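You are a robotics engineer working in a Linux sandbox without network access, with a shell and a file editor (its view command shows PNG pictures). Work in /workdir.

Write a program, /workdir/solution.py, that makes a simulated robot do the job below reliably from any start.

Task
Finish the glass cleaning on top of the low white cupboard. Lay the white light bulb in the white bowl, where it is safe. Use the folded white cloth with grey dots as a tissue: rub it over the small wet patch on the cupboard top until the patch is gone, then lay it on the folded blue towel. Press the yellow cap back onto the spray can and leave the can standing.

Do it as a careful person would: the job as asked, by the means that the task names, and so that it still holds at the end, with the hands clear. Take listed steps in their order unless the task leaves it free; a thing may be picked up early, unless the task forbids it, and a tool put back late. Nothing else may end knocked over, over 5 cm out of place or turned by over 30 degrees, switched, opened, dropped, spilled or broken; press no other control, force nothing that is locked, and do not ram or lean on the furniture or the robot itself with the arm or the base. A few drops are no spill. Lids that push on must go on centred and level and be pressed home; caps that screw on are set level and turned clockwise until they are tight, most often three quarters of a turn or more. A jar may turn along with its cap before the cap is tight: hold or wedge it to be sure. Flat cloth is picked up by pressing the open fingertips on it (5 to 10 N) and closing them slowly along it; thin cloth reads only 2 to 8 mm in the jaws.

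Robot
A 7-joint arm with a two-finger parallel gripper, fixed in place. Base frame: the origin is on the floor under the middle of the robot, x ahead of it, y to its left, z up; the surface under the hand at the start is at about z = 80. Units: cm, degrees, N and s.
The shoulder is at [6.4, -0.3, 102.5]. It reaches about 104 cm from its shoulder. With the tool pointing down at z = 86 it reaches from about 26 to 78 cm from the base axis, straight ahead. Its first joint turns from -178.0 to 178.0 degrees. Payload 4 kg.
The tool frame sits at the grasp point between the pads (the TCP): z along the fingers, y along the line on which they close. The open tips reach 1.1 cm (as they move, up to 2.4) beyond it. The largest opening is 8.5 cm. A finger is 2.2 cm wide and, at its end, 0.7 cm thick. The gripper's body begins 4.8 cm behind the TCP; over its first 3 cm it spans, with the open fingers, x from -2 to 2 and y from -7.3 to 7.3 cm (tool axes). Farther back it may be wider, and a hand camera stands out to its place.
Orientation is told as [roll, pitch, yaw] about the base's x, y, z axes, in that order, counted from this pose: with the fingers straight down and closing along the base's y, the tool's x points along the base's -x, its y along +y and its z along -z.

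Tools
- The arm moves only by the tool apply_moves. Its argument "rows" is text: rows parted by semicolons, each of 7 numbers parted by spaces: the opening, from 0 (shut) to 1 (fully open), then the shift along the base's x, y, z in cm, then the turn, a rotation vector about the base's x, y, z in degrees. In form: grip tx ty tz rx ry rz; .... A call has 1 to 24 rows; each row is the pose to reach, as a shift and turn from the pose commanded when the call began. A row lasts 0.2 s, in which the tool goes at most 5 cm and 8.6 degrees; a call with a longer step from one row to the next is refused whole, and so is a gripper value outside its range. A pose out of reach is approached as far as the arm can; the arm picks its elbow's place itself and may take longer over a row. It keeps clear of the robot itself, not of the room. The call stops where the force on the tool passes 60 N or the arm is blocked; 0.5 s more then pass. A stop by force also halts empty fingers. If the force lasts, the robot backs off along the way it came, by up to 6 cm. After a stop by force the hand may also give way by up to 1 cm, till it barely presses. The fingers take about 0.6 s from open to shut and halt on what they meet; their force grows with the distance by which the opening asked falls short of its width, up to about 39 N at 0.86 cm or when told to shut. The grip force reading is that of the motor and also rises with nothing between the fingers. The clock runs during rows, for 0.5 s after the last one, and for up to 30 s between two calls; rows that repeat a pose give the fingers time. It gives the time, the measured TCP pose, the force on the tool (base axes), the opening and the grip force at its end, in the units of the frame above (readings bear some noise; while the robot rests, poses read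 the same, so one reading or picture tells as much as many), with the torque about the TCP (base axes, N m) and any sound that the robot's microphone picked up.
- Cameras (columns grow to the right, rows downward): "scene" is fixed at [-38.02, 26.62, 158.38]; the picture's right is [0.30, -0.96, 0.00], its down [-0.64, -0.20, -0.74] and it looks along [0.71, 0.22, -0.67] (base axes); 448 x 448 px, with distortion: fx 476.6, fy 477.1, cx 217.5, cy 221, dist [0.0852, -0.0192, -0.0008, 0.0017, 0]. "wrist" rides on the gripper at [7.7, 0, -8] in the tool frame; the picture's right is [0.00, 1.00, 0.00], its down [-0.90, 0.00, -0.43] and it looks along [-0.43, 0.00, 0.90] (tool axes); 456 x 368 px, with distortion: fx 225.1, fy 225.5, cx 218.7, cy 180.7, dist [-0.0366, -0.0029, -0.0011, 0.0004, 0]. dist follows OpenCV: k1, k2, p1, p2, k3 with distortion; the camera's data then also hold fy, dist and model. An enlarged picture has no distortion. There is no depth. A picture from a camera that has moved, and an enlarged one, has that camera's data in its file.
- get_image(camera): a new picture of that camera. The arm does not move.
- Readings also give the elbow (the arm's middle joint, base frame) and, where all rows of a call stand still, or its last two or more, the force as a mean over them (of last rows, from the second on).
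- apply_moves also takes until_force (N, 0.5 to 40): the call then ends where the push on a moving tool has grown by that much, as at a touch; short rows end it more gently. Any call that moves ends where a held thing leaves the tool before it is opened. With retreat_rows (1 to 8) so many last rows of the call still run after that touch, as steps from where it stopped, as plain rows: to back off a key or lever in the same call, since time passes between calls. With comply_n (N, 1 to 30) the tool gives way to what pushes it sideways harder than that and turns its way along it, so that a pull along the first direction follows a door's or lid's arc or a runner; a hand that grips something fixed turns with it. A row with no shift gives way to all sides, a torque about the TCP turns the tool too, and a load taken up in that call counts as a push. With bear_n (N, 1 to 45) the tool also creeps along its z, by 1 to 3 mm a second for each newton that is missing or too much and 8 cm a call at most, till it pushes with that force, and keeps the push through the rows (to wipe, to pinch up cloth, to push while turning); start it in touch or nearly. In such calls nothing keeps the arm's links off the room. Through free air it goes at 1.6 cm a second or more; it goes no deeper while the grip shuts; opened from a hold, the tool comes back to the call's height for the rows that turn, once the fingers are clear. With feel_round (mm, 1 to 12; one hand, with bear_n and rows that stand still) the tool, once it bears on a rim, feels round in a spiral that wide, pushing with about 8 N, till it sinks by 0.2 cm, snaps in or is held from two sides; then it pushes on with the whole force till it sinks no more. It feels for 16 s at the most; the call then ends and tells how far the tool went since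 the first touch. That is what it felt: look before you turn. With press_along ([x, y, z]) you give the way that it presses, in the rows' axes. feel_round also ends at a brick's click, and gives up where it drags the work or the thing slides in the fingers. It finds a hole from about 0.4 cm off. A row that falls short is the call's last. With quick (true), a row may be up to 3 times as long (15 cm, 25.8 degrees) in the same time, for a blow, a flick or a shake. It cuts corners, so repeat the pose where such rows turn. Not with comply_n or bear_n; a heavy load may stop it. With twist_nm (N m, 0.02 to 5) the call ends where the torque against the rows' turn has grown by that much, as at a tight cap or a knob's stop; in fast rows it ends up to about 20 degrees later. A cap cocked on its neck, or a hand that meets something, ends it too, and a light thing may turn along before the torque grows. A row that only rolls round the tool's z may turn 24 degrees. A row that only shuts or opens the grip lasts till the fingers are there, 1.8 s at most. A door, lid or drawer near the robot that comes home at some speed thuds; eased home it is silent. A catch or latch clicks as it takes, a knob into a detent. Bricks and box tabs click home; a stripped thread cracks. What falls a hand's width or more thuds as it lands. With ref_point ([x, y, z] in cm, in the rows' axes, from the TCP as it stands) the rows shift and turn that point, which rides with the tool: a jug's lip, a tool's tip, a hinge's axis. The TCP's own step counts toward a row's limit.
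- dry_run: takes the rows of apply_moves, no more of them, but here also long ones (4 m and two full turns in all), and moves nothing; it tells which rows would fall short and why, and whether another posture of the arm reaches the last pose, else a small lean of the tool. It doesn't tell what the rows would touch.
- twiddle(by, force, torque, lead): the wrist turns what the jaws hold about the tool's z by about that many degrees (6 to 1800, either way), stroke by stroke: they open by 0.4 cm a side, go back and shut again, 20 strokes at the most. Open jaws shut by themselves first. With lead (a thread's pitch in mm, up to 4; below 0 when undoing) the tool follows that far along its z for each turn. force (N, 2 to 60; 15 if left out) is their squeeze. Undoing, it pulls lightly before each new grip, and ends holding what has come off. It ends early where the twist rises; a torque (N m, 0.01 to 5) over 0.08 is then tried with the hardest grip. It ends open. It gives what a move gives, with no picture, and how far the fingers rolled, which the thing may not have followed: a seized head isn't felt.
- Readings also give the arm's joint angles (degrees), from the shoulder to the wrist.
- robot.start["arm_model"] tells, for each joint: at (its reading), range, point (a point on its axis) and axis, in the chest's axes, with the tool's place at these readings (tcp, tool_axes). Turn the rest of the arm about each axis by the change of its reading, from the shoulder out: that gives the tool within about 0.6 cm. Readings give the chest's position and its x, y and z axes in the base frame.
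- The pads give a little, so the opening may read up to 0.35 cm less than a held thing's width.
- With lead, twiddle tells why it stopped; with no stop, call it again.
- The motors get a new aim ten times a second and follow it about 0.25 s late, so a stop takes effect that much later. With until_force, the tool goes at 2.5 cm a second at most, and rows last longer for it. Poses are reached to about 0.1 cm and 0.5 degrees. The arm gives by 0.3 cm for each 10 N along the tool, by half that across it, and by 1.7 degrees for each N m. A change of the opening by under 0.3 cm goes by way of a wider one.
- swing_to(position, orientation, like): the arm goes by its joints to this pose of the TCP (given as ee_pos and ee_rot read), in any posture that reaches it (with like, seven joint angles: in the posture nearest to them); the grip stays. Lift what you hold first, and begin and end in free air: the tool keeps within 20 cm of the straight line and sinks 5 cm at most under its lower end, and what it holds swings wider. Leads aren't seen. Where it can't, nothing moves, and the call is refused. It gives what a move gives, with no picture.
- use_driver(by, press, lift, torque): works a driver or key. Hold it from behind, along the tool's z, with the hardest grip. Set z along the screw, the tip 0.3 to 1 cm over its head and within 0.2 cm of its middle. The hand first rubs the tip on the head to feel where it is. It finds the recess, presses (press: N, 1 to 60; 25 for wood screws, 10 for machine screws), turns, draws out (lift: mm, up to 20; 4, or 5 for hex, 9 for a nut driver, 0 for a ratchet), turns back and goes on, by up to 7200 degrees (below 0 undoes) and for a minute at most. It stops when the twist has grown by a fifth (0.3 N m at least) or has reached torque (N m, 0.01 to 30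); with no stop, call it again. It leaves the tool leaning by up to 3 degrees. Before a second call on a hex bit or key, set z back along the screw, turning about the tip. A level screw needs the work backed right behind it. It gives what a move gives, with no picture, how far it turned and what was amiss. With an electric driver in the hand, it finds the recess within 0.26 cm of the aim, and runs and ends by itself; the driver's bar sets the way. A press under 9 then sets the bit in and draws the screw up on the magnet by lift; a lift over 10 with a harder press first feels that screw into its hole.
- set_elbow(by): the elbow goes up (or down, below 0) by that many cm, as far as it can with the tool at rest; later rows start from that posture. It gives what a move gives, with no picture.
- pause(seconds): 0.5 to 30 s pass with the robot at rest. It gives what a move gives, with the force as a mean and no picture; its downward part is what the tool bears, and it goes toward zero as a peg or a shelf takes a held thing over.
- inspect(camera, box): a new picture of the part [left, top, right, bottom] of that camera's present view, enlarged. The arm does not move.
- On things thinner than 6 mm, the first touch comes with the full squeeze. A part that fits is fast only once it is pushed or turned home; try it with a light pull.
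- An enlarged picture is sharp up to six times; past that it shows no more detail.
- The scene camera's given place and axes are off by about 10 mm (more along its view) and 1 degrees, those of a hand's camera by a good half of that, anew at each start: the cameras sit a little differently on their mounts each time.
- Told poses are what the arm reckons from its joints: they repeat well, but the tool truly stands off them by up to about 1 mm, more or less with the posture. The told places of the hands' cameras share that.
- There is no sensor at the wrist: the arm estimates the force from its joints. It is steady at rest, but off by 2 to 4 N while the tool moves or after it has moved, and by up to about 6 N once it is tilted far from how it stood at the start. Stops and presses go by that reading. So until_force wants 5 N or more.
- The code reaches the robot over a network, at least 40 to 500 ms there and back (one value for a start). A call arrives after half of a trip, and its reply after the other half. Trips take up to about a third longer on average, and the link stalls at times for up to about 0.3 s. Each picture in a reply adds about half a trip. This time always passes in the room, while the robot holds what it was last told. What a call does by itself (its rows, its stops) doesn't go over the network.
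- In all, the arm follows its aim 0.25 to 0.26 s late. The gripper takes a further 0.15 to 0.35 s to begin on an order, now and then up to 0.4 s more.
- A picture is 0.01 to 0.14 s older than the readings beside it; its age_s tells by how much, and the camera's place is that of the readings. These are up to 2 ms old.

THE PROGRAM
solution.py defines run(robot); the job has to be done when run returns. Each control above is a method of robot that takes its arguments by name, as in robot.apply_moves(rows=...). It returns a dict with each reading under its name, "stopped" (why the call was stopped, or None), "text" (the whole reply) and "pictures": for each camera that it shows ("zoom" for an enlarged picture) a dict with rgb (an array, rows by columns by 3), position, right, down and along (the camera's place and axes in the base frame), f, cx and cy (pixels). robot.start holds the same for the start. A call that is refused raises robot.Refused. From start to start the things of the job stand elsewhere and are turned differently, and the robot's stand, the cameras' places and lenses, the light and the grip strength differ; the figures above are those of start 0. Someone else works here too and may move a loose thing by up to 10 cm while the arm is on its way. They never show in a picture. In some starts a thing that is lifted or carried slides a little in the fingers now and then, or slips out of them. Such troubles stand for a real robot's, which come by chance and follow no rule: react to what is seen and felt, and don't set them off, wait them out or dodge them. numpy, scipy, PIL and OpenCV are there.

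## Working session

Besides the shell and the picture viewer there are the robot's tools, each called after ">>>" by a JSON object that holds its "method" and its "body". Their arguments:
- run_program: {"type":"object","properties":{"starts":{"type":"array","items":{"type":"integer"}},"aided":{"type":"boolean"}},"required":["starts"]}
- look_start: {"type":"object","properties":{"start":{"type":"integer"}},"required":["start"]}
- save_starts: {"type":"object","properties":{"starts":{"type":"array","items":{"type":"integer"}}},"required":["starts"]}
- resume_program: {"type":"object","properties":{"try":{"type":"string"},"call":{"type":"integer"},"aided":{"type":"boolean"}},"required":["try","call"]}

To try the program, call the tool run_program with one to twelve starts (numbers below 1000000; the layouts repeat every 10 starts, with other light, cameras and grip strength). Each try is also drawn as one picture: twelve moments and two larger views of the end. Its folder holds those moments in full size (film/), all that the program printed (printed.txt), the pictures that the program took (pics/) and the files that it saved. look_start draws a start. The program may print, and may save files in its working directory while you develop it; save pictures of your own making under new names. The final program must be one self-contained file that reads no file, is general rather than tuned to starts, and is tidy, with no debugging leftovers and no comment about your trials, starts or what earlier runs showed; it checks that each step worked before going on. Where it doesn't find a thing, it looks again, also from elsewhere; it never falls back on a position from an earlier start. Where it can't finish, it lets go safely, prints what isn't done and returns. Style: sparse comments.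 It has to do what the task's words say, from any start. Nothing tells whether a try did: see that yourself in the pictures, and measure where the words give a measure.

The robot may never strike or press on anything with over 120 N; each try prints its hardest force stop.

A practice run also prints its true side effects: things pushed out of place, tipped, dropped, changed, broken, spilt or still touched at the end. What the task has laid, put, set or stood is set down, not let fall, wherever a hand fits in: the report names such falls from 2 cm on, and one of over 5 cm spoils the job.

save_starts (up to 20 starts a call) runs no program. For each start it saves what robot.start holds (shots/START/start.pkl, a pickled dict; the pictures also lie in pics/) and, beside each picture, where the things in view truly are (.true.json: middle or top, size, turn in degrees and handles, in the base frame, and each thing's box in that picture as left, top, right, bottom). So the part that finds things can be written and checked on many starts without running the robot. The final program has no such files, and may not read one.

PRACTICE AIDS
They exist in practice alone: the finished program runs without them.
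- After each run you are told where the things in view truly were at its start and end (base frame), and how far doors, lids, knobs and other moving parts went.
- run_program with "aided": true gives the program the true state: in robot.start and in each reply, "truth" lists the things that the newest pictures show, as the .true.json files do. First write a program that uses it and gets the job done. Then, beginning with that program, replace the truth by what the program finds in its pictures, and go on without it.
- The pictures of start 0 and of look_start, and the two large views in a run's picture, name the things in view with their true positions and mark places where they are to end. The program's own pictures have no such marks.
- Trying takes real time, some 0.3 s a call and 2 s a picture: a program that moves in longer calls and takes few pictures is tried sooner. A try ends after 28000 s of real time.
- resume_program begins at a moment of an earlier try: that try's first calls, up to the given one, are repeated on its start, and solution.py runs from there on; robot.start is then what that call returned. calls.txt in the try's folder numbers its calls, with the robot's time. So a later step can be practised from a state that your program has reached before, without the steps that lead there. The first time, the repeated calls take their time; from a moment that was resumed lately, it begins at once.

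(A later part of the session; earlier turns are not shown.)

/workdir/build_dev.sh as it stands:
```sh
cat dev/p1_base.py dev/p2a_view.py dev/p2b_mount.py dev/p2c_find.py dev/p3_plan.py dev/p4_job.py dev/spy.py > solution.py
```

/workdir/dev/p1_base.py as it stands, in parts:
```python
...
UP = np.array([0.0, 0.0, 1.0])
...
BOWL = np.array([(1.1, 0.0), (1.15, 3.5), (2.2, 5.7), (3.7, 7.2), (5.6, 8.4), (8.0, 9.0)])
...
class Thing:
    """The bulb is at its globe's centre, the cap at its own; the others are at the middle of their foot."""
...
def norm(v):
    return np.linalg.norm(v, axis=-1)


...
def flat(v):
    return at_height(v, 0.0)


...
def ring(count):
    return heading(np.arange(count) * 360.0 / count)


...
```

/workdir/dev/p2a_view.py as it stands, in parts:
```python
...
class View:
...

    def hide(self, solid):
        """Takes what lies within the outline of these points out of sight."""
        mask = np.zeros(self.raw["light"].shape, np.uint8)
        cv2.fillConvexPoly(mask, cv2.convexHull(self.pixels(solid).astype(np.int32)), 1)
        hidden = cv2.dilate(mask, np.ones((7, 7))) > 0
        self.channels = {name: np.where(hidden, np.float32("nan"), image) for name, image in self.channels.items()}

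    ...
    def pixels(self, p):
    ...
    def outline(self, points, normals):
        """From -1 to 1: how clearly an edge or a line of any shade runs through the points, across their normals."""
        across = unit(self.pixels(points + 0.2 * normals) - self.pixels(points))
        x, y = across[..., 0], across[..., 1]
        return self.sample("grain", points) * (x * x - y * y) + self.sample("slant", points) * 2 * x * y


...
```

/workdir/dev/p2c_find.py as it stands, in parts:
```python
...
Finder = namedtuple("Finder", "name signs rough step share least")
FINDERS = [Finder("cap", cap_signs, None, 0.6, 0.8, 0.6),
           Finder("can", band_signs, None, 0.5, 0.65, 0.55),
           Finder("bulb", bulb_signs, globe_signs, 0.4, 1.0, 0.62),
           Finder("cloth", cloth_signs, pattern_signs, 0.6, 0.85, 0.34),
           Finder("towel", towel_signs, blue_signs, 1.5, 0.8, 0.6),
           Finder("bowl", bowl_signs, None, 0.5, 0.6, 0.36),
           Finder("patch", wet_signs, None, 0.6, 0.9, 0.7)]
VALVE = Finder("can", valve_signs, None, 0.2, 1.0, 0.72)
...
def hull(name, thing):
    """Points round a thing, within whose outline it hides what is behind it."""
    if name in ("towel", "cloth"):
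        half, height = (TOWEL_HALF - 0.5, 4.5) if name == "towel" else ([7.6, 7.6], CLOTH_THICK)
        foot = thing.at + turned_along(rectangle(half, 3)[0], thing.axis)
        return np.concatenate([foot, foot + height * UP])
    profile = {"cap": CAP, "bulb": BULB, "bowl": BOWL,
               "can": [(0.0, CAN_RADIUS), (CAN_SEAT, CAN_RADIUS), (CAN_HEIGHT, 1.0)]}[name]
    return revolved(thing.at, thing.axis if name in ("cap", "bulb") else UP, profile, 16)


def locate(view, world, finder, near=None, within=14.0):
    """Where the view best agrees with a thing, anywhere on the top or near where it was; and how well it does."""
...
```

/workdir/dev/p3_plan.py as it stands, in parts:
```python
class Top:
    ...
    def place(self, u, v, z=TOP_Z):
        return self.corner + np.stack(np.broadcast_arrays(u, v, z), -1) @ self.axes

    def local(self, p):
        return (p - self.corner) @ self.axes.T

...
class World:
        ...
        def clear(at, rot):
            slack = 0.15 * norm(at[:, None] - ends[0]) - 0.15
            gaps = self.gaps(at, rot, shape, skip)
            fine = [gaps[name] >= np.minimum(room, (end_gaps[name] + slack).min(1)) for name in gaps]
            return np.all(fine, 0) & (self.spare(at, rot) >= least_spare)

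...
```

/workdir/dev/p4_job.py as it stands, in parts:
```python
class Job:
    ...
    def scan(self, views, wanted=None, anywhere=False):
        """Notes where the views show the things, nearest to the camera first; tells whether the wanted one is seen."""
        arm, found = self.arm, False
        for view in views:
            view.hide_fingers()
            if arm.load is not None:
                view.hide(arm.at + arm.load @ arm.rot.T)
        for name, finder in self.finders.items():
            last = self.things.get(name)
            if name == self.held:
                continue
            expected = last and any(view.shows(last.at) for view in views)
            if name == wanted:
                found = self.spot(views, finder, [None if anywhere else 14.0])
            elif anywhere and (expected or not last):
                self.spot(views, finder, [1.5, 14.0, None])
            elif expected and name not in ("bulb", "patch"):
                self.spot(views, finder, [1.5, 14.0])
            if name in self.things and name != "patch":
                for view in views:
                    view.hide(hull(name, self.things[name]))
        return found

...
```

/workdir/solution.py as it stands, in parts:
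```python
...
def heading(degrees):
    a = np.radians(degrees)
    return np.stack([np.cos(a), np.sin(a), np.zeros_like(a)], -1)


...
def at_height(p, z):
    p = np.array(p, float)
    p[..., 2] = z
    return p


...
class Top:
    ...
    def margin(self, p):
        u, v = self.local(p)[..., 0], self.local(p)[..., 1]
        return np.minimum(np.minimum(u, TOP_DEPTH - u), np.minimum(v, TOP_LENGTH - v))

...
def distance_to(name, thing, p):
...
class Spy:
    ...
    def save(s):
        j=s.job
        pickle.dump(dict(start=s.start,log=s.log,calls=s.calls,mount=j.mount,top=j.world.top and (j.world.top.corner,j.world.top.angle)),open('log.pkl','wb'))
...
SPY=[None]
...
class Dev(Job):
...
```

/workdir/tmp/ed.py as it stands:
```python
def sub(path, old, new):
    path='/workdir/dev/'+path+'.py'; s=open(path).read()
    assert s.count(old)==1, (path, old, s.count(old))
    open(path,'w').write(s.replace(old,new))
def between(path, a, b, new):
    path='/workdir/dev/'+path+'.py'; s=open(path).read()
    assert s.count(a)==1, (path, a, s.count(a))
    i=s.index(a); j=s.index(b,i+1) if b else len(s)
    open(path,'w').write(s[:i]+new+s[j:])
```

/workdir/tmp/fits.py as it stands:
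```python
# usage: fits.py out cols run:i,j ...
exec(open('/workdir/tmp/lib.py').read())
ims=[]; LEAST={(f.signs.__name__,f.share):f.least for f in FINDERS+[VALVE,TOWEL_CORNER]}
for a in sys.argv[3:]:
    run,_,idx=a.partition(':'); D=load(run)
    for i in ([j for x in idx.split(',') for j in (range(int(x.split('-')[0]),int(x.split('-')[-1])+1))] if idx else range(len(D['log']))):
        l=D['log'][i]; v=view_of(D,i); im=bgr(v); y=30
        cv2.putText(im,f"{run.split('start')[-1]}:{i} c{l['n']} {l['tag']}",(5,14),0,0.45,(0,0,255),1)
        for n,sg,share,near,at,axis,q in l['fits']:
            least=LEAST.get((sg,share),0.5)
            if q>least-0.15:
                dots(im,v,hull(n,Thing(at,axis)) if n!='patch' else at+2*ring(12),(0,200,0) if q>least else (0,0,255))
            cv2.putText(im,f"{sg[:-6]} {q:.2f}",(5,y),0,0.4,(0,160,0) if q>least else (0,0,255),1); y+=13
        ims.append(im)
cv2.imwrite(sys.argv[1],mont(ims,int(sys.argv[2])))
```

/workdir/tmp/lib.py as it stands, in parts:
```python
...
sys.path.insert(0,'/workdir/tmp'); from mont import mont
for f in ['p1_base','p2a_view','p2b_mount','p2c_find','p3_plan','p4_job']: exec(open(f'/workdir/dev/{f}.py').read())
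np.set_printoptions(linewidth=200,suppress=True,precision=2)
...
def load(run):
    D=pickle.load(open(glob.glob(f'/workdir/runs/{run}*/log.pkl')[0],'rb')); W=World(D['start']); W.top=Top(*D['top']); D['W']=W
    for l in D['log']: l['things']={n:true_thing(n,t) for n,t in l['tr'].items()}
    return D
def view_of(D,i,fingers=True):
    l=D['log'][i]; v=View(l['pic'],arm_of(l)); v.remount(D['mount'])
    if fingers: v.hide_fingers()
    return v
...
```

```bash
cd /workdir && cat > tmp/e.py <<'E'
exec(open('/workdir/tmp/ed.py').read())
sub('p2a_view','''    def hide(self, solid):
        """Takes what lies within the outline of these points out of sight."""
        mask = np.zeros(self.raw["light"].shape, np.uint8)
        cv2.fillConvexPoly(mask, cv2.convexHull(self.pixels(solid).astype(np.int32)), 1)
''','''    def hide(self, solid, filled=True):
        """Takes what lies within the outline of these points out of sight, or only that outline."""
        mask = np.zeros(self.raw["light"].shape, np.uint8)
        cv2.drawContours(mask, [cv2.convexHull(self.pixels(solid).astype(np.int32))], 0, 1, -1 if filled else 2)
''')
sub('p2c_find','''           Finder("bowl", bowl_signs, None, 0.5, 0.6, 0.36),
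''','')
sub('p2c_find','''           Finder("bulb", bulb_signs''','''           Finder("bowl", bowl_signs, None, 0.5, 0.6, 0.36),
           Finder("bulb", bulb_signs''')
sub('p2c_find','''"bowl": BOWL,''','''"bowl": [(8.25, 9.33)],''')
sub('p2c_find','''else UP, profile, 16)''','''else UP, profile, 24)''')
sub('p4_job','''view.hide(hull(name, self.things[name]))''','''view.hide(hull(name, self.things[name]), filled=name != "bowl")''')
E
python tmp/e.py; cat > tmp/m5.py <<'E'
exec(open('/workdir/tmp/lib.py').read())
F={f.name:f for f in FINDERS}
for a in sys.argv[1:]:
    run,_,idx=a.partition(':'); D=load(run); W=D['W']
    for i in [j for x in idx.split(',') for j in (range(int(x.split('-')[0]),int(x.split('-')[-1])+1))]:
        l=D['log'][i]; v=view_of(D,i); W.things.clear(); W.things.update(l['things']); out=[]
        W.things['patch']=Thing(W.top.place(14.6,66))
        for f in FINDERS:
            n=f.name; t=W.things.get(n)
            if n not in('cap','can'):
                th,q=locate(v,W,f); ok=t is not None and norm(flat(th.at-t.at))<3
                if t is not None: v.hide(hull(n,t) if n!='patch' else t.at+5*ring(12),n!='bowl')
                t2,q2=locate(v,W,f) if ok else (th,q)
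                out.append('%s %s/%.2f%s'%(n,'%.2f'%q if ok else ' -- ',q2,str(W.top.local(t2.at)[:2].round()) if q2>f.least-0.1 else ''))
            elif t is not None: v.hide(hull(n,t))
        print(run[-3:],i,' | '.join(out),flush=True)
E
OMP_NUM_THREADS=1 python tmp/m5.py 024_start213:2-12 024_start218:2-12 024_start216:2-4,12-14,33-35 2>&1 | grep -v Warn > tmp/a.txt & OMP_NUM_THREADS=1 python tmp/m5.py 024_start211:2-4,13-15,35-37 024_start214:2-12,15-17 024_start212:2-4,12-14,35-37 2>&1 | grep -v Warn > tmp/b.txt; wait; cat tmp/a.txt tmp/b.txt
```

```text
213 2 bowl 0.68/0.25 | bulb  -- /0.52 | cloth 0.79/0.15 | towel 0.84/0.22 | patch  -- /0.21
213 3 bowl 0.54/0.27[27. 64.] | bulb 0.83/0.55[ 4. 74.] | cloth 0.77/0.19 | towel 0.42/0.19 | patch 0.96/0.25
213 4 bowl  -- /0.22 | bulb 0.87/0.52[38. 76.] | cloth 0.51/0.19 | towel  -- /0.03 | patch 0.95/0.23
213 5 bowl  -- /0.21 | bulb 0.88/0.48 | cloth  -- /0.23 | towel  -- /0.05 | patch 0.92/0.15
213 6 bowl  -- /0.21 | bulb 0.90/0.48 | cloth  -- /0.01 | towel  -- /0.06 | patch 0.93/0.17
213 7 bowl 0.80/0.25 | bulb 0.87/0.51 | cloth 0.72/0.03 | towel 0.83/0.24 | patch  -- /0.20
213 8 bowl 0.55/0.14 | bulb 0.75/0.55[ 4. 75.] | cloth 0.76/0.21 | towel 0.51/0.20 | patch 0.97/0.19
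213 9 bowl  -- /0.17 | bulb  -- /0.51 | cloth 0.53/0.15 | towel  -- /0.03 | patch 0.96/0.20
213 10 bowl  -- /0.15 | bulb  -- /0.52[38. 42.] | cloth 0.28/0.18 | towel  -- /0.02 | patch 0.95/0.32
213 11 bowl 0.48/0.13 | bulb 0.80/0.55[ 4. 75.] | cloth 0.74/0.16 | towel 0.65/0.14 | patch 0.97/0.22
213 12 bowl 0.84/0.28[33. 15.] | bulb 0.86/0.45 | cloth 0.55/0.14 | towel 0.88/0.24 | patch 0.74/0.21
218 2 bowl 0.70/0.28[34. 15.] | bulb  -- /0.51 | cloth 0.65/0.07 | towel 0.85/0.24 | patch  -- /0.27
218 3 bowl 0.56/0.17 | bulb 0.80/0.52[ 2. 44.] | cloth 0.67/0.17 | towel 0.48/0.17 | patch 0.98/0.28
218 4 bowl  -- /0.26 | bulb 0.82/0.50 | cloth 0.76/0.07 | towel  -- /0.06 | patch 0.96/0.27
218 5 bowl  -- /0.20 | bulb 0.83/0.43 | cloth  -- /0.21 | towel  -- /0.17 | patch 0.96/0.18
218 6 bowl  -- /0.15 | bulb 0.84/0.44 | cloth  -- /0.16 | towel  -- /0.04 | patch  -- /0.25
218 7 bowl  -- /0.23 | bulb 0.70/0.50 | cloth 0.71/0.09 | towel  -- /0.08 | patch 0.96/0.21
218 8 bowl 0.62/0.19 | bulb  -- /0.55[ 4. 33.] | cloth 0.70/0.18 | towel 0.47/0.19 | patch 0.97/0.24
218 9 bowl 0.79/0.30[33. 15.] | bulb 0.53/0.48 | cloth 0.65/0.03 | towel 0.85/0.25 | patch 0.34/0.26
218 10 bowl 0.85/0.28[33. 15.] | bulb 0.54/0.50 | cloth 0.55/0.11 | towel 0.88/0.26 | patch 0.85/0.24
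218 11 bowl 0.53/0.18 | bulb 0.56/0.55[ 4. 75.] | cloth 0.70/0.15 | towel 0.61/0.13 | patch 0.98/0.35
218 12 bowl  -- /0.19 | bulb  -- /0.51 | cloth 0.66/0.06 | towel 0.31/0.07 | patch 0.96/0.43
216 2 bowl 0.70/0.29[33. 15.] | bulb  -- /0.56[ 1. 28.] | cloth 0.80/0.03 | towel 0.84/0.23 | patch 0.45/0.24
216 3 bowl 0.60/0.16 | bulb 0.65/0.55[ 4. 50.] | cloth 0.80/0.19 | towel 0.55/0.18 | patch 0.96/0.20
216 4 bowl  -- /0.20 | bulb 0.84/0.51 | cloth 0.65/0.10 | towel  -- /0.09 | patch 0.96/0.31
216 12 bowl 0.59/0.18 | bulb 0.51/0.41 | cloth  -- /0.10 | towel 0.35/0.10 | patch  -- /0.44
216 13 bowl 0.69/0.25 | bulb 0.92/0.44 | cloth  -- /0.14 | towel  -- /0.15 | patch  -- /0.27
216 14 bowl  -- /0.24 | bulb  -- /0.53[11. 32.] | cloth 0.73/0.08 | towel 0.79/0.25 | patch  -- /0.26
216 33 bowl  -- /0.19 | bulb  -- /0.49 | cloth 0.65/0.21 | towel  -- /0.19 | patch  -- /0.22
216 34 bowl  -- /0.15 | bulb  -- /0.51 | cloth  -- /0.08 | towel  -- /0.12 | patch  -- /0.15
216 35 bowl 0.30/0.18 | bulb  -- /0.54[ 6. 22.] | cloth 0.66/0.11 | towel  -- /0.34 | patch  -- /0.21
211 2 bowl 0.63/0.27[33. 15.] | bulb  -- /0.53[ 6. 32.] | cloth 0.73/0.04 | towel 0.83/0.21 | patch 0.39/0.29
211 3 bowl 0.58/0.21 | bulb 0.66/0.56[ 4. 75.] | cloth 0.72/0.11 | towel 0.46/0.13 | patch 0.97/0.31
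211 4 bowl  -- /0.21 | bulb 0.72/0.54[18. 49.] | cloth 0.41/0.11 | towel  -- /0.07 | patch 0.96/0.24
211 13 bowl  -- /0.25 | bulb 0.54/0.47 | cloth 0.38/0.03 | towel  -- /0.07 | patch 0.95/0.24
211 14 bowl 0.47/0.20 | bulb  -- /0.40 | cloth  -- /0.10 | towel 0.21/0.03 | patch  -- /0.30
211 15 bowl 0.52/0.20 | bulb 0.91/0.42 | cloth  -- /0.10 | towel  -- /0.18 | patch  -- /0.34
211 35 bowl  -- /0.23 | bulb  -- /0.45 | cloth 0.61/0.09 | towel  -- /0.22 | patch 0.13/0.16
211 36 bowl  -- /0.19 | bulb  -- /0.57[29. 27.] | cloth  -- /0.04 | towel  -- /0.10 | patch  -- /0.22
211 37 bowl 0.27/0.18 | bulb  -- /0.56[ 6. 22.] | cloth 0.54/0.06 | towel  -- /0.39 | patch  -- /0.30
214 2 bowl 0.67/0.28[33. 15.] | bulb  -- /0.51 | cloth 0.77/0.05 | towel 0.85/0.24 | patch  -- /0.24
214 3 bowl 0.60/0.16 | bulb 0.76/0.57[ 4. 39.] | cloth 0.79/0.18 | towel 0.51/0.18 | patch 0.97/0.21
214 4 bowl  -- /0.17 | bulb 0.83/0.51 | cloth 0.81/0.12 | towel  -- /0.08 | patch 0.95/0.16
214 5 bowl  -- /0.12 | bulb 0.84/0.46 | cloth  -- /0.12 | towel  -- /0.08 | patch 0.95/0.15
214 6 bowl  -- /0.19 | bulb 0.65/0.44 | cloth  -- /0.10 | towel  -- /0.05 | patch 0.81/0.18
214 7 bowl 0.70/0.26[33. 15.] | bulb 0.52/0.48 | cloth 0.78/0.06 | towel 0.84/0.23 | patch  -- /0.27
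214 8 bowl 0.61/0.18 | bulb 0.69/0.57[ 4. 39.] | cloth 0.79/0.20 | towel 0.52/0.18 | patch 0.97/0.18
214 9 bowl  -- /0.12 | bulb  -- /0.51 | cloth 0.83/0.14 | towel  -- /0.09 | patch 0.97/0.16
214 10 bowl  -- /0.14 | bulb  -- /0.50 | cloth 0.57/0.12 | towel 0.34/0.06 | patch 0.97/0.42
214 11 bowl 0.44/0.15 | bulb 0.65/0.57[ 4. 39.] | cloth 0.80/0.16 | towel 0.57/0.09 | patch 0.97/0.22
214 12 bowl 0.82/0.28[33. 15.] | bulb 0.53/0.49 | cloth 0.74/0.10 | towel 0.89/0.24 | patch 0.85/0.20
214 15 bowl 0.48/0.29[35. 15.] | bulb  -- /0.55[27. 18.] | cloth 0.32/0.13 | towel  -- /0.26 | patch  -- /0.26
214 16 bowl 0.56/0.24 | bulb 0.95/0.40 | cloth  -- /0.12 | towel 0.27/0.15 | patch  -- /0.28
214 17 bowl  -- /0.18 | bulb  -- /0.53[ 3. 32.] | cloth 0.78/0.13 | towel 0.77/0.12 | patch  -- /0.25
212 2 bowl 0.70/0.29[33. 15.] | bulb  -- /0.50 | cloth 0.79/0.09 | towel 0.81/0.24 | patch  -- /0.26
212 3 bowl 0.54/0.16 | bulb  -- /0.55[ 4. 57.] | cloth 0.78/0.19 | towel 0.51/0.14 | patch 0.98/0.23
212 4 bowl  -- /0.20 | bulb 0.81/0.46 | cloth 0.76/0.23 | towel  -- /0.03 | patch 0.96/0.21
212 12 bowl 0.36/0.19 | bulb  -- /0.43 | cloth  -- /0.08 | towel 0.23/0.14 | patch  -- /0.16
212 13 bowl 0.63/0.17 | bulb 0.92/0.48 | cloth  -- /0.11 | towel 0.18/0.13 | patch  -- /0.24
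212 14 bowl  -- /0.23 | bulb  -- /0.48 | cloth 0.56/0.11 | towel 0.80/0.24 | patch  -- /0.34
212 35 bowl  -- /0.15 | bulb  -- /0.49 | cloth 0.67/0.21 | towel  -- /0.18 | patch  -- /0.20
212 36 bowl  -- /0.08 | bulb  -- /0.45 | cloth  -- /0.08 | towel  -- /0.17 | patch  -- /0.12
212 37 bowl  -- /0.17 | bulb  -- /0.52 | cloth 0.60/0.08 | towel 0.50/0.27 | patch  -- /0.23
```

```bash
cd /workdir && cat > dev/x_d1.py <<'E'
SEED=0
PLAN=lambda rng: dict(bulb=[int(rng.integers(13,24)),int(rng.integers(6,20))],cap=[int(rng.integers(9,19)),int(rng.integers(3,16))])
STEPS=lambda j: [(j.stow_bulb,j.bulb_stowed),(j.fit_cap,j.cap_fitted)]
E
sh build_dev.sh; cat dev/x_drop.py dev/x_d1.py >> solution.py; python -c "import solution"
cat > dev/x_shift.py <<'E'

# dev only: falsifies the belief about a thing as the arm sets out for it
class Shifty(Dev):
    def shift(self,name):
        if name in self.done_shift: return
        self.done_shift.add(name); th=self.things[name]; r={'bulb':6,'cap':4,'can':4,'bowl':9.5,'towel':9,'cloth':8}[name]
        for _ in range(200):
            at=th.at+self.rng.uniform(4,10)*heading(self.rng.uniform(0,360))
            if self.world.top.margin(at)>r and all(distance_to(n,t,at_height(at,81)[None])[0]>r+1 for n,t in self.things.items() if n not in(name,'patch')): break
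        else: return
        print('  SHIFT',name,self.world.top.local(th.at).round(1),'->',self.world.top.local(at).round(1),'call',self.robot.n)
        self.things[name]=Thing(at,th.axis)
    def approach(self,name,plan): self.shift(name); return Dev.approach(self,name,plan)
    def bring(self,name,a,b): self.shift(name); return Dev.bring(self,name,a,b)
    def drag_cloth(self,*a): self.shift('cloth'); return Dev.drag_cloth(self,*a)
def run(robot):
    SPY[0]=robot=Spy(robot); robot.job=job=Shifty(robot); job.done_shift=set()
    job.rng=np.random.default_rng(int(abs(sum(robot.start['ee_pos']))*1000))
    try: job.run()
    finally: robot.save()
E
```

```text
(no output)
```

>>> {"method": "run_program", "body": {"starts": [213,218,219,220,224,227], "aided": true}}

```text
start 213: the program ran to its end; ended at 215 s after 116 calls; force stops 0; side effects: light bulb was dropped, not set down; light bulb was let fall 10 cm into its place; picture: runs/025_start213/film.png
truly, at the start (base frame, cm): light bulb middle [12.2, 77.4, 82.9], turned -47.0 degrees; serving bowl middle [52.5, 46.9, 84.0], turned -135.0 degrees; folded cleaning cloth middle [16.3, 54.4, 81.0], turned -135.0 degrees; folded hand towel middle [33.2, 36.1, 82.7], turned -135.0 degrees; furniture polish can middle [26.4, 64.5, 89.7], turned 141.0 degrees
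truly, at the end (base frame, cm): light bulb middle [55.3, 45.1, 83.7], turned -161.0 degrees; serving bowl middle [52.6, 46.9, 84.0], turned -135.0 degrees; folded cleaning cloth middle [16.2, 54.5, 81.0], turned -135.0 degrees; folded hand towel middle [33.2, 36.1, 82.7], turned -135.0 degrees; furniture polish can middle [26.4, 64.5, 89.7], turned 141.0 degrees; lid middle [36.8, 59.9, 82.9], turned -62.0 degrees
truly, parts that move: left low cupboard door turns from 0 (shut) to 108 (open) degrees: 0 at the start, 0 to 0 on the way, 0 at the end; right low cupboard door turns from 0 (shut) to 108 (open) degrees: 0 at the start, 0 to 0 on the way, 0 at the end
{'bulb': [19, 18], 'cap': [9, 14]}
find_top ok call 10 pic 5 t 16.3 cpu 12
   {'cap': [33.2, 36.3], 'can': [27.3, 46.0], 'bowl': [33.5, 15.1], 'bulb': [26.0, 63.1], 'cloth': [13.3, 43.8], 'towel': [12.9, 20.7], 'patch': [14.7, 65.9]}
  DROP bulb row 14 at [14.4 40.1 89.8] call 19
stow_bulb: it slipped out of the fingers
   call 21 ['stow_bulb:1125', 'bring:1040', 'travel:818', 'follow:768', 'send:757', 'take:739'] [21.45 51.19 89.92] 4.92
  DROP bulb row 13 at [29.9 19.1 94.2] call 38
stow_bulb: it slipped out of the fingers
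   call 40 ['stow_bulb:1125', 'bring:1040', 'travel:818', 'follow:768', 'send:757', 'take:739'] [47.23 47.27 94.29] 4.92
stow_bulb ok call 50 pic 16 t 106.7 cpu 14
  DROP cap row 4 at [27.1 36.9 94.1] call 60
  call 61 thud  [32.74, 57.88, 94.15] 6.63 
fit_cap: it slipped out of the fingers
   call 62 ['fit_cap:1470', 'bring:1040', 'travel:818', 'follow:768', 'send:757', 'take:739'] [32.74 57.87 94.15] 4.44
  DROP cap row 9 at [ 23.2  38.5 104.7] call 80
  call 81 thud  [28.8, 56.25, 104.66] 6.6 
fit_cap: it slipped out of the fingers
   call 82 ['fit_cap:1470', 'bring:1040', 'travel:818', 'follow:768', 'send:757', 'take:739'] [ 28.8   56.25 104.66] 4.41
fit_cap: found no room to turn the cap
   call 93 ['fit_cap:1456', 'stand_cap:1431', 'shift_cap:1414', 'tipping_place:1397'] [33.74 53.83 93.99] 8.49
fit_cap: found no room to turn the cap
   call 98 ['fit_cap:1456', 'stand_cap:1431', 'shift_cap:1414', 'tipping_place:1397'] [33.53 53.72 94.1 ] 8.49
fit_cap: found no room to turn the cap
   call 103 ['fit_cap:1456', 'stand_cap:1431', 'shift_cap:1414', 'tipping_place:1397'] [33.52 53.6  94.27] 8.49
fit_cap: found no room to turn the cap
   call 108 ['fit_cap:1456', 'stand_cap:1431', 'shift_cap:1414', 'tipping_place:1397'] [33.49 53.69 94.35] 8.49
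fit_cap FAILED call 110 pic 36 t 208.7 cpu 17
END [('stow_bulb', True), ('fit_cap', False)]

start 218: the program ran to its end; ended at 314 s after 133 calls; force stops 0; side effects: none; picture: runs/025_start218/film.png
truly, at the start (base frame, cm): light bulb middle [27.6, 69.1, 82.9], turned 50.0 degrees; serving bowl middle [52.5, 39.8, 84.0], turned -135.0 degrees; folded cleaning cloth middle [13.7, 49.5, 81.0], turned -35.0 degrees; folded hand towel middle [33.2, 29.0, 82.7], turned -135.0 degrees; furniture polish can middle [28.9, 57.9, 89.7], turned -87.0 degrees; lid middle [37.5, 54.5, 82.6], turned -135.0 degrees
truly, at the end (base frame, cm): light bulb middle [52.5, 39.3, 83.3], turned 34.0 degrees; serving bowl middle [52.4, 39.8, 84.0], turned -136.0 degrees; folded cleaning cloth middle [13.5, 49.3, 81.0], turned -36.0 degrees; folded hand towel middle [33.7, 28.6, 82.7], turned -136.0 degrees; furniture polish can middle [29.0, 58.0, 89.7], turned -87.0 degrees; lid middle [42.8, 53.2, 82.6], turned -1.0 degrees
truly, parts that move: left low cupboard door turns from 0 (shut) to 108 (open) degrees: 0 at the start, 0 to 0 on the way, 0 at the end; right low cupboard door turns from 0 (shut) to 108 (open) degrees: 0 at the start, 0 to 0 on the way, 0 at the end
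{'bulb': [17, 10], 'cap': [17, 9]}
find_top ok call 10 pic 5 t 19.4 cpu 11
   {'cap': [33.1, 36.1], 'can': [29.4, 44.3], 'bowl': [33.3, 15.0], 'bulb': [38.5, 53.3], 'cloth': [14.4, 50.0], 'towel': [11.6, 20.9], 'patch': [14.5, 65.7]}
  DROP bulb row 12 at [19.4 45.  91.4] call 19
stow_bulb: it slipped out of the fingers
   call 21 ['stow_bulb:1125', 'bring:1040', 'travel:818', 'follow:768', 'send:757', 'take:739'] [21.43 51.54 91.46] 4.96
  spot cloth pic 10 err 2.5 at [14.6 49.8 80. ] from [14.1 49.8 80. ]
  DROP bulb row 5 at [19.4 43.9 92.5] call 38
stow_bulb: it slipped out of the fingers
   call 40 ['stow_bulb:1125', 'bring:1040', 'travel:818', 'follow:768', 'send:757', 'take:739'] [22.16 50.86 92.52] 4.96
  not seen bowl pic 17 [0.18]
stow_bulb: the bowl is not where it was seen
   call 59 ['stow_bulb:1125', 'bring:1046'] [53.77 41.02 94.27] 6.08
stow_bulb ok call 82 pic 23 t 213.2 cpu 41
  DROP cap row 12 at [ 22.3  41.3 103.6] call 92
  call 93 thud  [26.1, 50.99, 103.66] 6.67 
fit_cap: it slipped out of the fingers
   call 94 ['fit_cap:1470', 'bring:1040', 'travel:818', 'follow:768', 'send:757', 'take:739'] [ 26.1   50.99 103.66] 4.37
fit_cap: found no room to turn the cap
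   call 105 ['fit_cap:1456', 'stand_cap:1431', 'shift_cap:1414', 'tipping_place:1397'] [38.89 47.87 93.91] 8.52
fit_cap: found no room to turn the cap
   call 110 ['fit_cap:1456', 'stand_cap:1431', 'shift_cap:1414', 'tipping_place:1397'] [38.71 47.38 93.8 ] 8.52
fit_cap: found no room to turn the cap
   call 115 ['fit_cap:1456', 'stand_cap:1431', 'shift_cap:1414', 'tipping_place:1397'] [38.72 47.37 93.84] 8.52
fit_cap: found no room to turn the cap
   call 120 ['fit_cap:1456', 'stand_cap:1431', 'shift_cap:1414', 'tipping_place:1397'] [38.81 47.47 93.91] 8.52
fit_cap: found no room to turn the cap
   call 125 ['fit_cap:1456', 'stand_cap:1431', 'shift_cap:1414', 'tipping_place:1397'] [38.83 47.42 93.84] 8.52
fit_cap FAILED call 127 pic 39 t 305.0 cpu 16
END [('stow_bulb', True), ('fit_cap', False)]

start 219: the program ran to its end; ended at 199 s after 111 calls; force stops 0; side effects: none; picture: runs/025_start219/film.png
truly, at the start (base frame, cm): light bulb middle [75.1, 50.2, 82.9], turned 56.0 degrees; serving bowl middle [70.3, -9.0, 84.0], turned 180.0 degrees; folded cleaning cloth middle [50.6, 23.0, 81.0], turned -83.0 degrees; folded hand towel middle [49.0, -3.0, 82.7], turned 180.0 degrees; furniture polish can middle [68.5, 29.4, 89.7], turned 79.0 degrees
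truly, at the end (base frame, cm): light bulb middle [70.3, -9.0, 83.7], turned 52.0 degrees; serving bowl middle [70.3, -9.0, 84.0], turned 180.0 degrees; folded cleaning cloth middle [50.5, 22.9, 81.0], turned -83.0 degrees; folded hand towel middle [49.0, -3.0, 82.7], turned 180.0 degrees; furniture polish can middle [68.6, 29.3, 89.7], turned 80.0 degrees; lid middle [68.6, 29.3, 99.0], turned -144.0 degrees
truly, parts that move: left low cupboard door turns from 0 (shut) to 108 (open) degrees: 0 at the start, 0 to 0 on the way, 0 at the end; right low cupboard door turns from 0 (shut) to 108 (open) degrees: 0 at the start, 0 to 0 on the way, 0 at the end
{'bulb': [23, 6], 'cap': [14, 5]}
find_top ok call 10 pic 5 t 16.7 cpu 12
   {'cap': [32.9, 36.6], 'can': [31.0, 53.6], 'bowl': [33.3, 15.5], 'bulb': [39.3, 76.6], 'cloth': [13.6, 47.6], 'towel': [11.7, 21.2], 'patch': [14.3, 66.3]}
  DROP bulb row 18 at [17.2 48.1 95.3] call 19
  call 20 thud  [54.21, 23.5, 95.25] 7.48 
stow_bulb: it slipped out of the fingers
   call 21 ['stow_bulb:1125', 'bring:1040', 'travel:818', 'follow:768', 'send:757', 'take:739'] [54.21 23.5  95.25] 4.88
  DROP bulb row 1 at [19.5 47.5 88.6] call 38
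stow_bulb: it slipped out of the fingers
   call 40 ['stow_bulb:1125', 'bring:1040', 'travel:818', 'follow:768', 'send:757', 'take:739'] [56.55 22.86 88.45] 4.92
stow_bulb ok call 64 pic 19 t 132.0 cpu 22
  DROP cap row 9 at [ 25.8  44.  100.8] call 74
  call 75 thud  [62.83, 19.33, 100.78] 6.68 
fit_cap: it slipped out of the fingers
   call 76 ['fit_cap:1470', 'bring:1040', 'travel:818', 'follow:768', 'send:757', 'take:739'] [ 62.83  19.33 100.78] 4.36
  DROP cap row 5 at [25.8 43.9 87. ] call 93
  call 102 snap stopped in row 12: the force on the tool changed by as much  [68.82, 29.52, 103.42] 5.4 
fit_cap ok call 105 pic 30 t 193.0 cpu 4
END [('stow_bulb', True), ('fit_cap', True)]

start 220: the program ran to its end; ended at 237 s after 120 calls; force stops 0; side effects: none; picture: runs/025_start220/film.png
truly, at the start (base frame, cm): light bulb middle [19.3, 75.4, 82.9], turned -150.0 degrees; serving bowl middle [52.5, 39.8, 84.0], turned -135.0 degrees; folded cleaning cloth middle [14.8, 46.1, 81.0], turned 112.0 degrees; folded hand towel middle [33.2, 29.0, 82.7], turned -135.0 degrees; furniture polish can middle [22.7, 64.7, 89.7], turned -100.0 degrees; lid middle [37.5, 54.4, 82.6], turned -135.0 degrees
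truly, at the end (base frame, cm): light bulb middle [52.1, 40.2, 83.0], turned 90.0 degrees; serving bowl middle [52.5, 39.8, 84.0], turned -135.0 degrees; folded cleaning cloth middle [14.9, 46.1, 81.0], turned 112.0 degrees; folded hand towel middle [33.2, 29.0, 82.7], turned -135.0 degrees; furniture polish can middle [22.7, 64.7, 89.7], turned -100.0 degrees; lid middle [38.2, 60.6, 82.9], turned -39.0 degrees
truly, parts that move: left low cupboard door turns from 0 (shut) to 108 (open) degrees: 0 at the start, 0 to 0 on the way, 0 at the end; right low cupboard door turns from 0 (shut) to 108 (open) degrees: 0 at the start, 0 to 0 on the way, 0 at the end
{'bulb': [20, 11], 'cap': [13, 7]}
find_top ok call 10 pic 5 t 18.1 cpu 11
   {'cap': [33.0, 36.1], 'can': [29.7, 53.5], 'bowl': [33.5, 14.9], 'bulb': [33.0, 64.1], 'cloth': [11.2, 45.8], 'towel': [11.8, 20.5], 'patch': [14.6, 65.8]}
  DROP bulb row 15 at [16.7 50.9 93.4] call 20
  MOVED bulb [15.2, 71.1, 82.9] 165.0 -> [21.4, 77.5, 82.3] 92.0 116 call 22 hand [15.31, 53.31, 93.31]
stow_bulb: it slipped out of the fingers
   call 22 ['stow_bulb:1125', 'bring:1040', 'travel:818', 'follow:768', 'send:757', 'take:739'] [15.31 53.31 93.31] 4.92
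  DROP bulb row 6 at [25.7 65.1 86.5] call 40
stow_bulb: it slipped out of the fingers
   call 42 ['stow_bulb:1125', 'bring:1040', 'travel:818', 'follow:768', 'send:757', 'take:739'] [11.69 69.77 86.54] 4.88
stow_bulb ok call 69 pic 20 t 149.6 cpu 22
  MOVED cap [37.5, 54.5, 86.7] -135.0 -> [38.2, 60.6, 82.9] -39.0 90 call 79 hand [28.02, 56.07, 99.78]
  call 79 None stopped in row 8: the held thing left the tool; the commande [28.02, 56.07, 99.78] 4.4 
  DROP cap row 8 at [27.7 43.9 99.8] call 79
fit_cap: it slipped out of the fingers
   call 81 ['fit_cap:1470', 'bring:1040', 'travel:818', 'follow:768', 'send:757', 'take:739'] [28.07 56.02 99.59] 4.4
fit_cap: found no room to turn the cap
   call 92 ['fit_cap:1456', 'stand_cap:1431', 'shift_cap:1414', 'tipping_place:1397'] [35.15 53.99 93.96] 8.48
fit_cap: found no room to turn the cap
   call 97 ['fit_cap:1456', 'stand_cap:1431', 'shift_cap:1414', 'tipping_place:1397'] [34.87 54.3  94.05] 8.48
fit_cap: found no room to turn the cap
   call 102 ['fit_cap:1456', 'stand_cap:1431', 'shift_cap:1414', 'tipping_place:1397'] [34.86 54.23 94.28] 8.48
fit_cap: found no room to turn the cap
   call 107 ['fit_cap:1456', 'stand_cap:1431', 'shift_cap:1414', 'tipping_place:1397'] [34.78 54.29 94.33] 8.48
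fit_cap: found no room to turn the cap
   call 112 ['fit_cap:1456', 'stand_cap:1431', 'shift_cap:1414', 'tipping_place:1397'] [34.87 54.22 94.24] 8.48
fit_cap FAILED call 114 pic 36 t 230.2 cpu 18
END [('stow_bulb', True), ('fit_cap', False)]

start 224: the program ran to its end; ended at 336 s after 168 calls; force stops 0; side effects: none; picture: runs/025_start224/film.png
truly, at the start (base frame, cm): light bulb middle [54.3, 56.9, 82.9], turned -180.0 degrees; serving bowl middle [65.3, -4.0, 84.0], turned 180.0 degrees; folded cleaning cloth middle [46.4, 24.9, 81.0], turned 11.0 degrees; folded hand towel middle [44.0, 2.0, 82.7], turned 180.0 degrees; furniture polish can middle [65.7, 25.4, 89.7], turned 102.0 degrees; lid middle [65.0, 17.0, 82.6], turned 180.0 degrees
truly, at the end (base frame, cm): light bulb middle [65.6, -3.9, 83.7], turned 86.0 degrees; serving bowl middle [65.3, -4.0, 84.0], turned 180.0 degrees; folded cleaning cloth middle [46.4, 24.9, 81.0], turned 11.0 degrees; folded hand towel middle [44.0, 2.0, 82.7], turned 180.0 degrees; furniture polish can middle [65.7, 25.4, 89.7], turned 102.0 degrees; lid middle [65.7, 25.4, 99.0], turned 116.0 degrees
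truly, parts that move: left low cupboard door turns from 0 (shut) to 108 (open) degrees: 0 at the start, 0 to 0 on the way, 0 at the end; right low cupboard door turns from 0 (shut) to 108 (open) degrees: 0 at the start, 0 to 0 on the way, 0 at the end
{'bulb': [18, 9], 'cap': [16, 5]}
find_top ok call 11 pic 5 t 20.3 cpu 11
   {'cap': [32.8, 36.5], 'can': [33.4, 44.6], 'bowl': [33.2, 15.3], 'bulb': [20.0, 76.4], 'cloth': [14.4, 43.7], 'towel': [12.1, 20.6], 'patch': [14.4, 66.1]}
  DROP bulb row 13 at [20.8 49.2 89.4] call 20
  MOVED bulb [66.3, 37.5, 82.5] 83.0 -> [67.9, 37.6, 82.7] 77.0 51 call 22 hand [52.96, 29.88, 89.38]
stow_bulb: it slipped out of the fingers
   call 22 ['stow_bulb:1125', 'bring:1040', 'travel:818', 'follow:768', 'send:757', 'take:739'] [52.96 29.88 89.38] 4.92
  DROP bulb row 4 at [29.1 56.9 87.2] call 39
stow_bulb: it slipped out of the fingers
   call 41 ['stow_bulb:1125', 'bring:1040', 'travel:818', 'follow:768', 'send:757', 'take:739'] [61.32 37.51 87.18] 4.92
stow_bulb ok call 65 pic 19 t 150.4 cpu 23
  DROP cap row 11 at [ 27.1  41.9 104.5] call 75
  call 76 thud  [59.22, 22.54, 104.41] 6.6 
fit_cap: it slipped out of the fingers
   call 77 ['fit_cap:1470', 'bring:1040', 'travel:818', 'follow:768', 'send:757', 'take:739'] [ 59.22  22.54 104.41] 4.39
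  DROP cap row 5 at [27.9 37.3 87.2] call 95
fit_cap: it slipped out of the fingers
   call 97 ['fit_cap:1456', 'stand_cap:1431', 'shift_cap:1416', 'grip_cap:1371', 'line:771', 'follow:768', 'send:757', 'take:739'] [60.04 17.94 87.19] 4.39
  call 159 snap stopped in row 9: the force on the tool changed by as much a [65.73, 25.41, 99.2] 5.69 
fit_cap ok call 162 pic 45 t 328.6 cpu 9
END [('stow_bulb', True), ('fit_cap', True)]

start 227: the program ran to its end; ended at 237 s after 116 calls; force stops 0; side effects: none; picture: runs/025_start227/film.png
truly, at the start (base frame, cm): serving bowl middle [56.1, 43.4, 84.0], turned -135.0 degrees; folded cleaning cloth middle [24.1, 51.8, 81.0], turned -63.0 degrees; folded hand towel middle [36.8, 32.5, 82.7], turned -135.0 degrees; furniture polish can middle [35.7, 67.3, 89.7], turned -48.0 degrees
truly, at the end (base frame, cm): light bulb middle [56.1, 43.5, 83.7], turned -54.0 degrees; serving bowl middle [56.0, 43.4, 84.0], turned -135.0 degrees; folded cleaning cloth middle [24.0, 51.8, 81.0], turned -62.0 degrees; folded hand towel middle [36.8, 32.5, 82.7], turned -135.0 degrees; furniture polish can middle [35.5, 67.5, 89.7], turned -49.0 degrees; lid middle [36.2, 49.5, 83.6], turned 136.0 degrees
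truly, parts that move: left low cupboard door turns from 0 (shut) to 108 (open) degrees: 0 at the start, 0 to 0 on the way, 0 at the end; right low cupboard door turns from 0 (shut) to 108 (open) degrees: 0 at the start, 0 to 0 on the way, 0 at the end
{'bulb': [16, 13], 'cap': [12, 11]}
find_top ok call 10 pic 5 t 15.7 cpu 12
   {'cap': [33.1, 36.3], 'can': [35.8, 46.4], 'bowl': [33.4, 15.1], 'bulb': [38.2, 58.8], 'cloth': [18.6, 43.3], 'towel': [12.8, 20.6], 'patch': [14.5, 65.9]}
  DROP bulb row 11 at [25.5 44.  91.1] call 20
  MOVED cap [41.0, 58.0, 82.6] -135.0 -> [42.2, 58.0, 82.6] -147.0 0 call 21 hand [30.33, 58.22, 91.09]
stow_bulb: it slipped out of the fingers
   call 22 ['stow_bulb:1125', 'bring:1040', 'travel:818', 'follow:768', 'send:757', 'take:739'] [30.33 58.21 91.09] 4.93
  DROP bulb row 8 at [29.3 30.2 92.2] call 39
stow_bulb: it slipped out of the fingers
   call 41 ['stow_bulb:1125', 'bring:1040', 'travel:818', 'follow:768', 'send:757', 'take:739'] [42.6  51.25 92.23] 4.88
stow_bulb ok call 65 pic 19 t 153.6 cpu 36
  DROP cap row 7 at [28.8 41.1 98.2] call 75
  call 76 thud  [34.58, 58.66, 98.18] 6.75 
fit_cap: it slipped out of the fingers
   call 77 ['fit_cap:1470', 'bring:1040', 'travel:818', 'follow:768', 'send:757', 'take:739'] [34.58 58.66 98.18] 4.44
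  spot cap pic 24 err 1.2 at [24.7 33.9 82.6] from None
fit_cap: found no room to turn the cap
   call 88 ['fit_cap:1456', 'stand_cap:1431', 'shift_cap:1414', 'tipping_place:1397'] [33.2  44.5  93.92] 8.51
fit_cap: found no room to turn the cap
   call 93 ['fit_cap:1456', 'stand_cap:1431', 'shift_cap:1414', 'tipping_place:1397'] [33.25 43.61 94.12] 8.51
fit_cap: found no room to turn the cap
   call 98 ['fit_cap:1456', 'stand_cap:1431', 'shift_cap:1414', 'tipping_place:1397'] [33.65 43.7  94.35] 8.51
fit_cap: found no room to turn the cap
   call 103 ['fit_cap:1456', 'stand_cap:1431', 'shift_cap:1414', 'tipping_place:1397'] [33.62 43.79 94.26] 8.51
fit_cap: found no room to turn the cap
   call 108 ['fit_cap:1456', 'stand_cap:1431', 'shift_cap:1414', 'tipping_place:1397'] [33.59 43.75 94.26] 8.51
fit_cap FAILED call 110 pic 35 t 231.3 cpu 20
END [('stow_bulb', True), ('fit_cap', False)]
```

```bash
cd /workdir && OMP_NUM_THREADS=1 python tmp/fits.py tmp/o.png 3 025_start218:16-21
```

```text
(no output)
```

View /workdir/tmp/o.png

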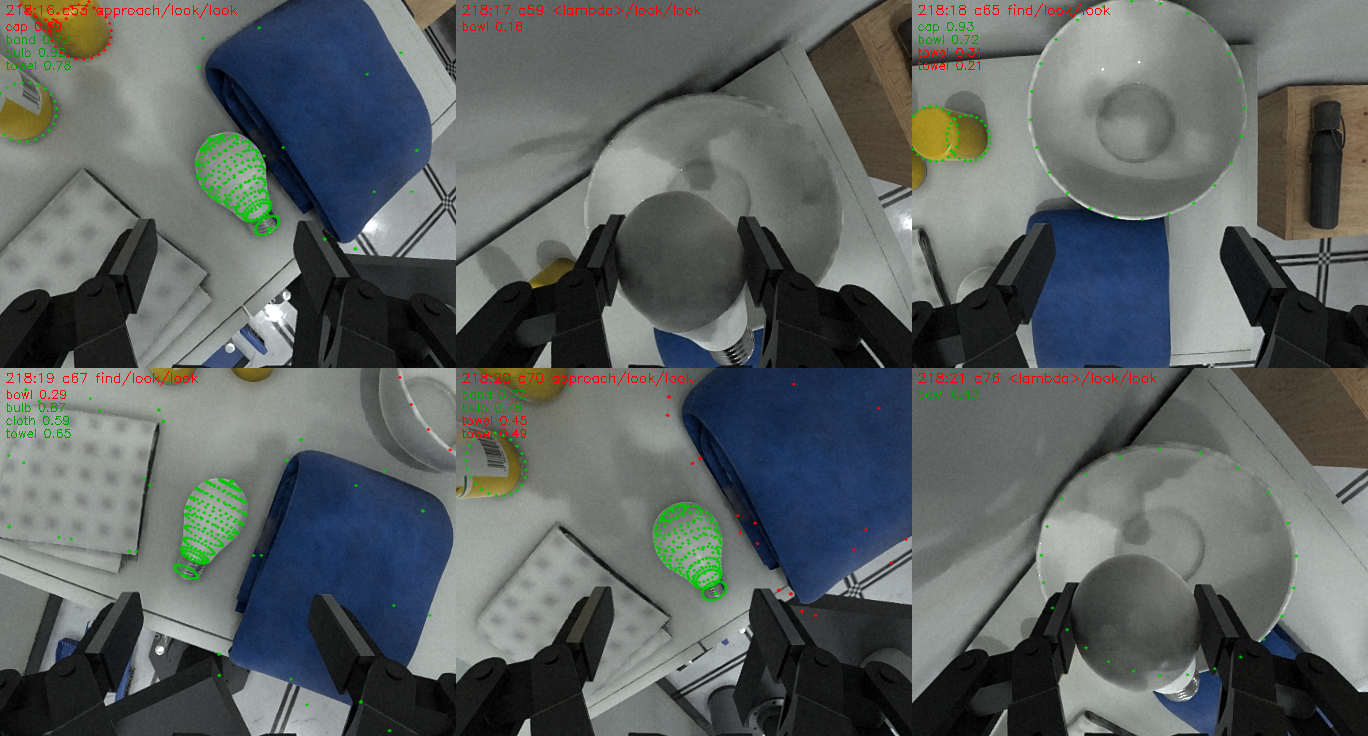

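```bash
cd /workdir && sh build_dev.sh; cat dev/x_shift.py >> solution.py; python -c "import solution"
```

```text
(no output)
```

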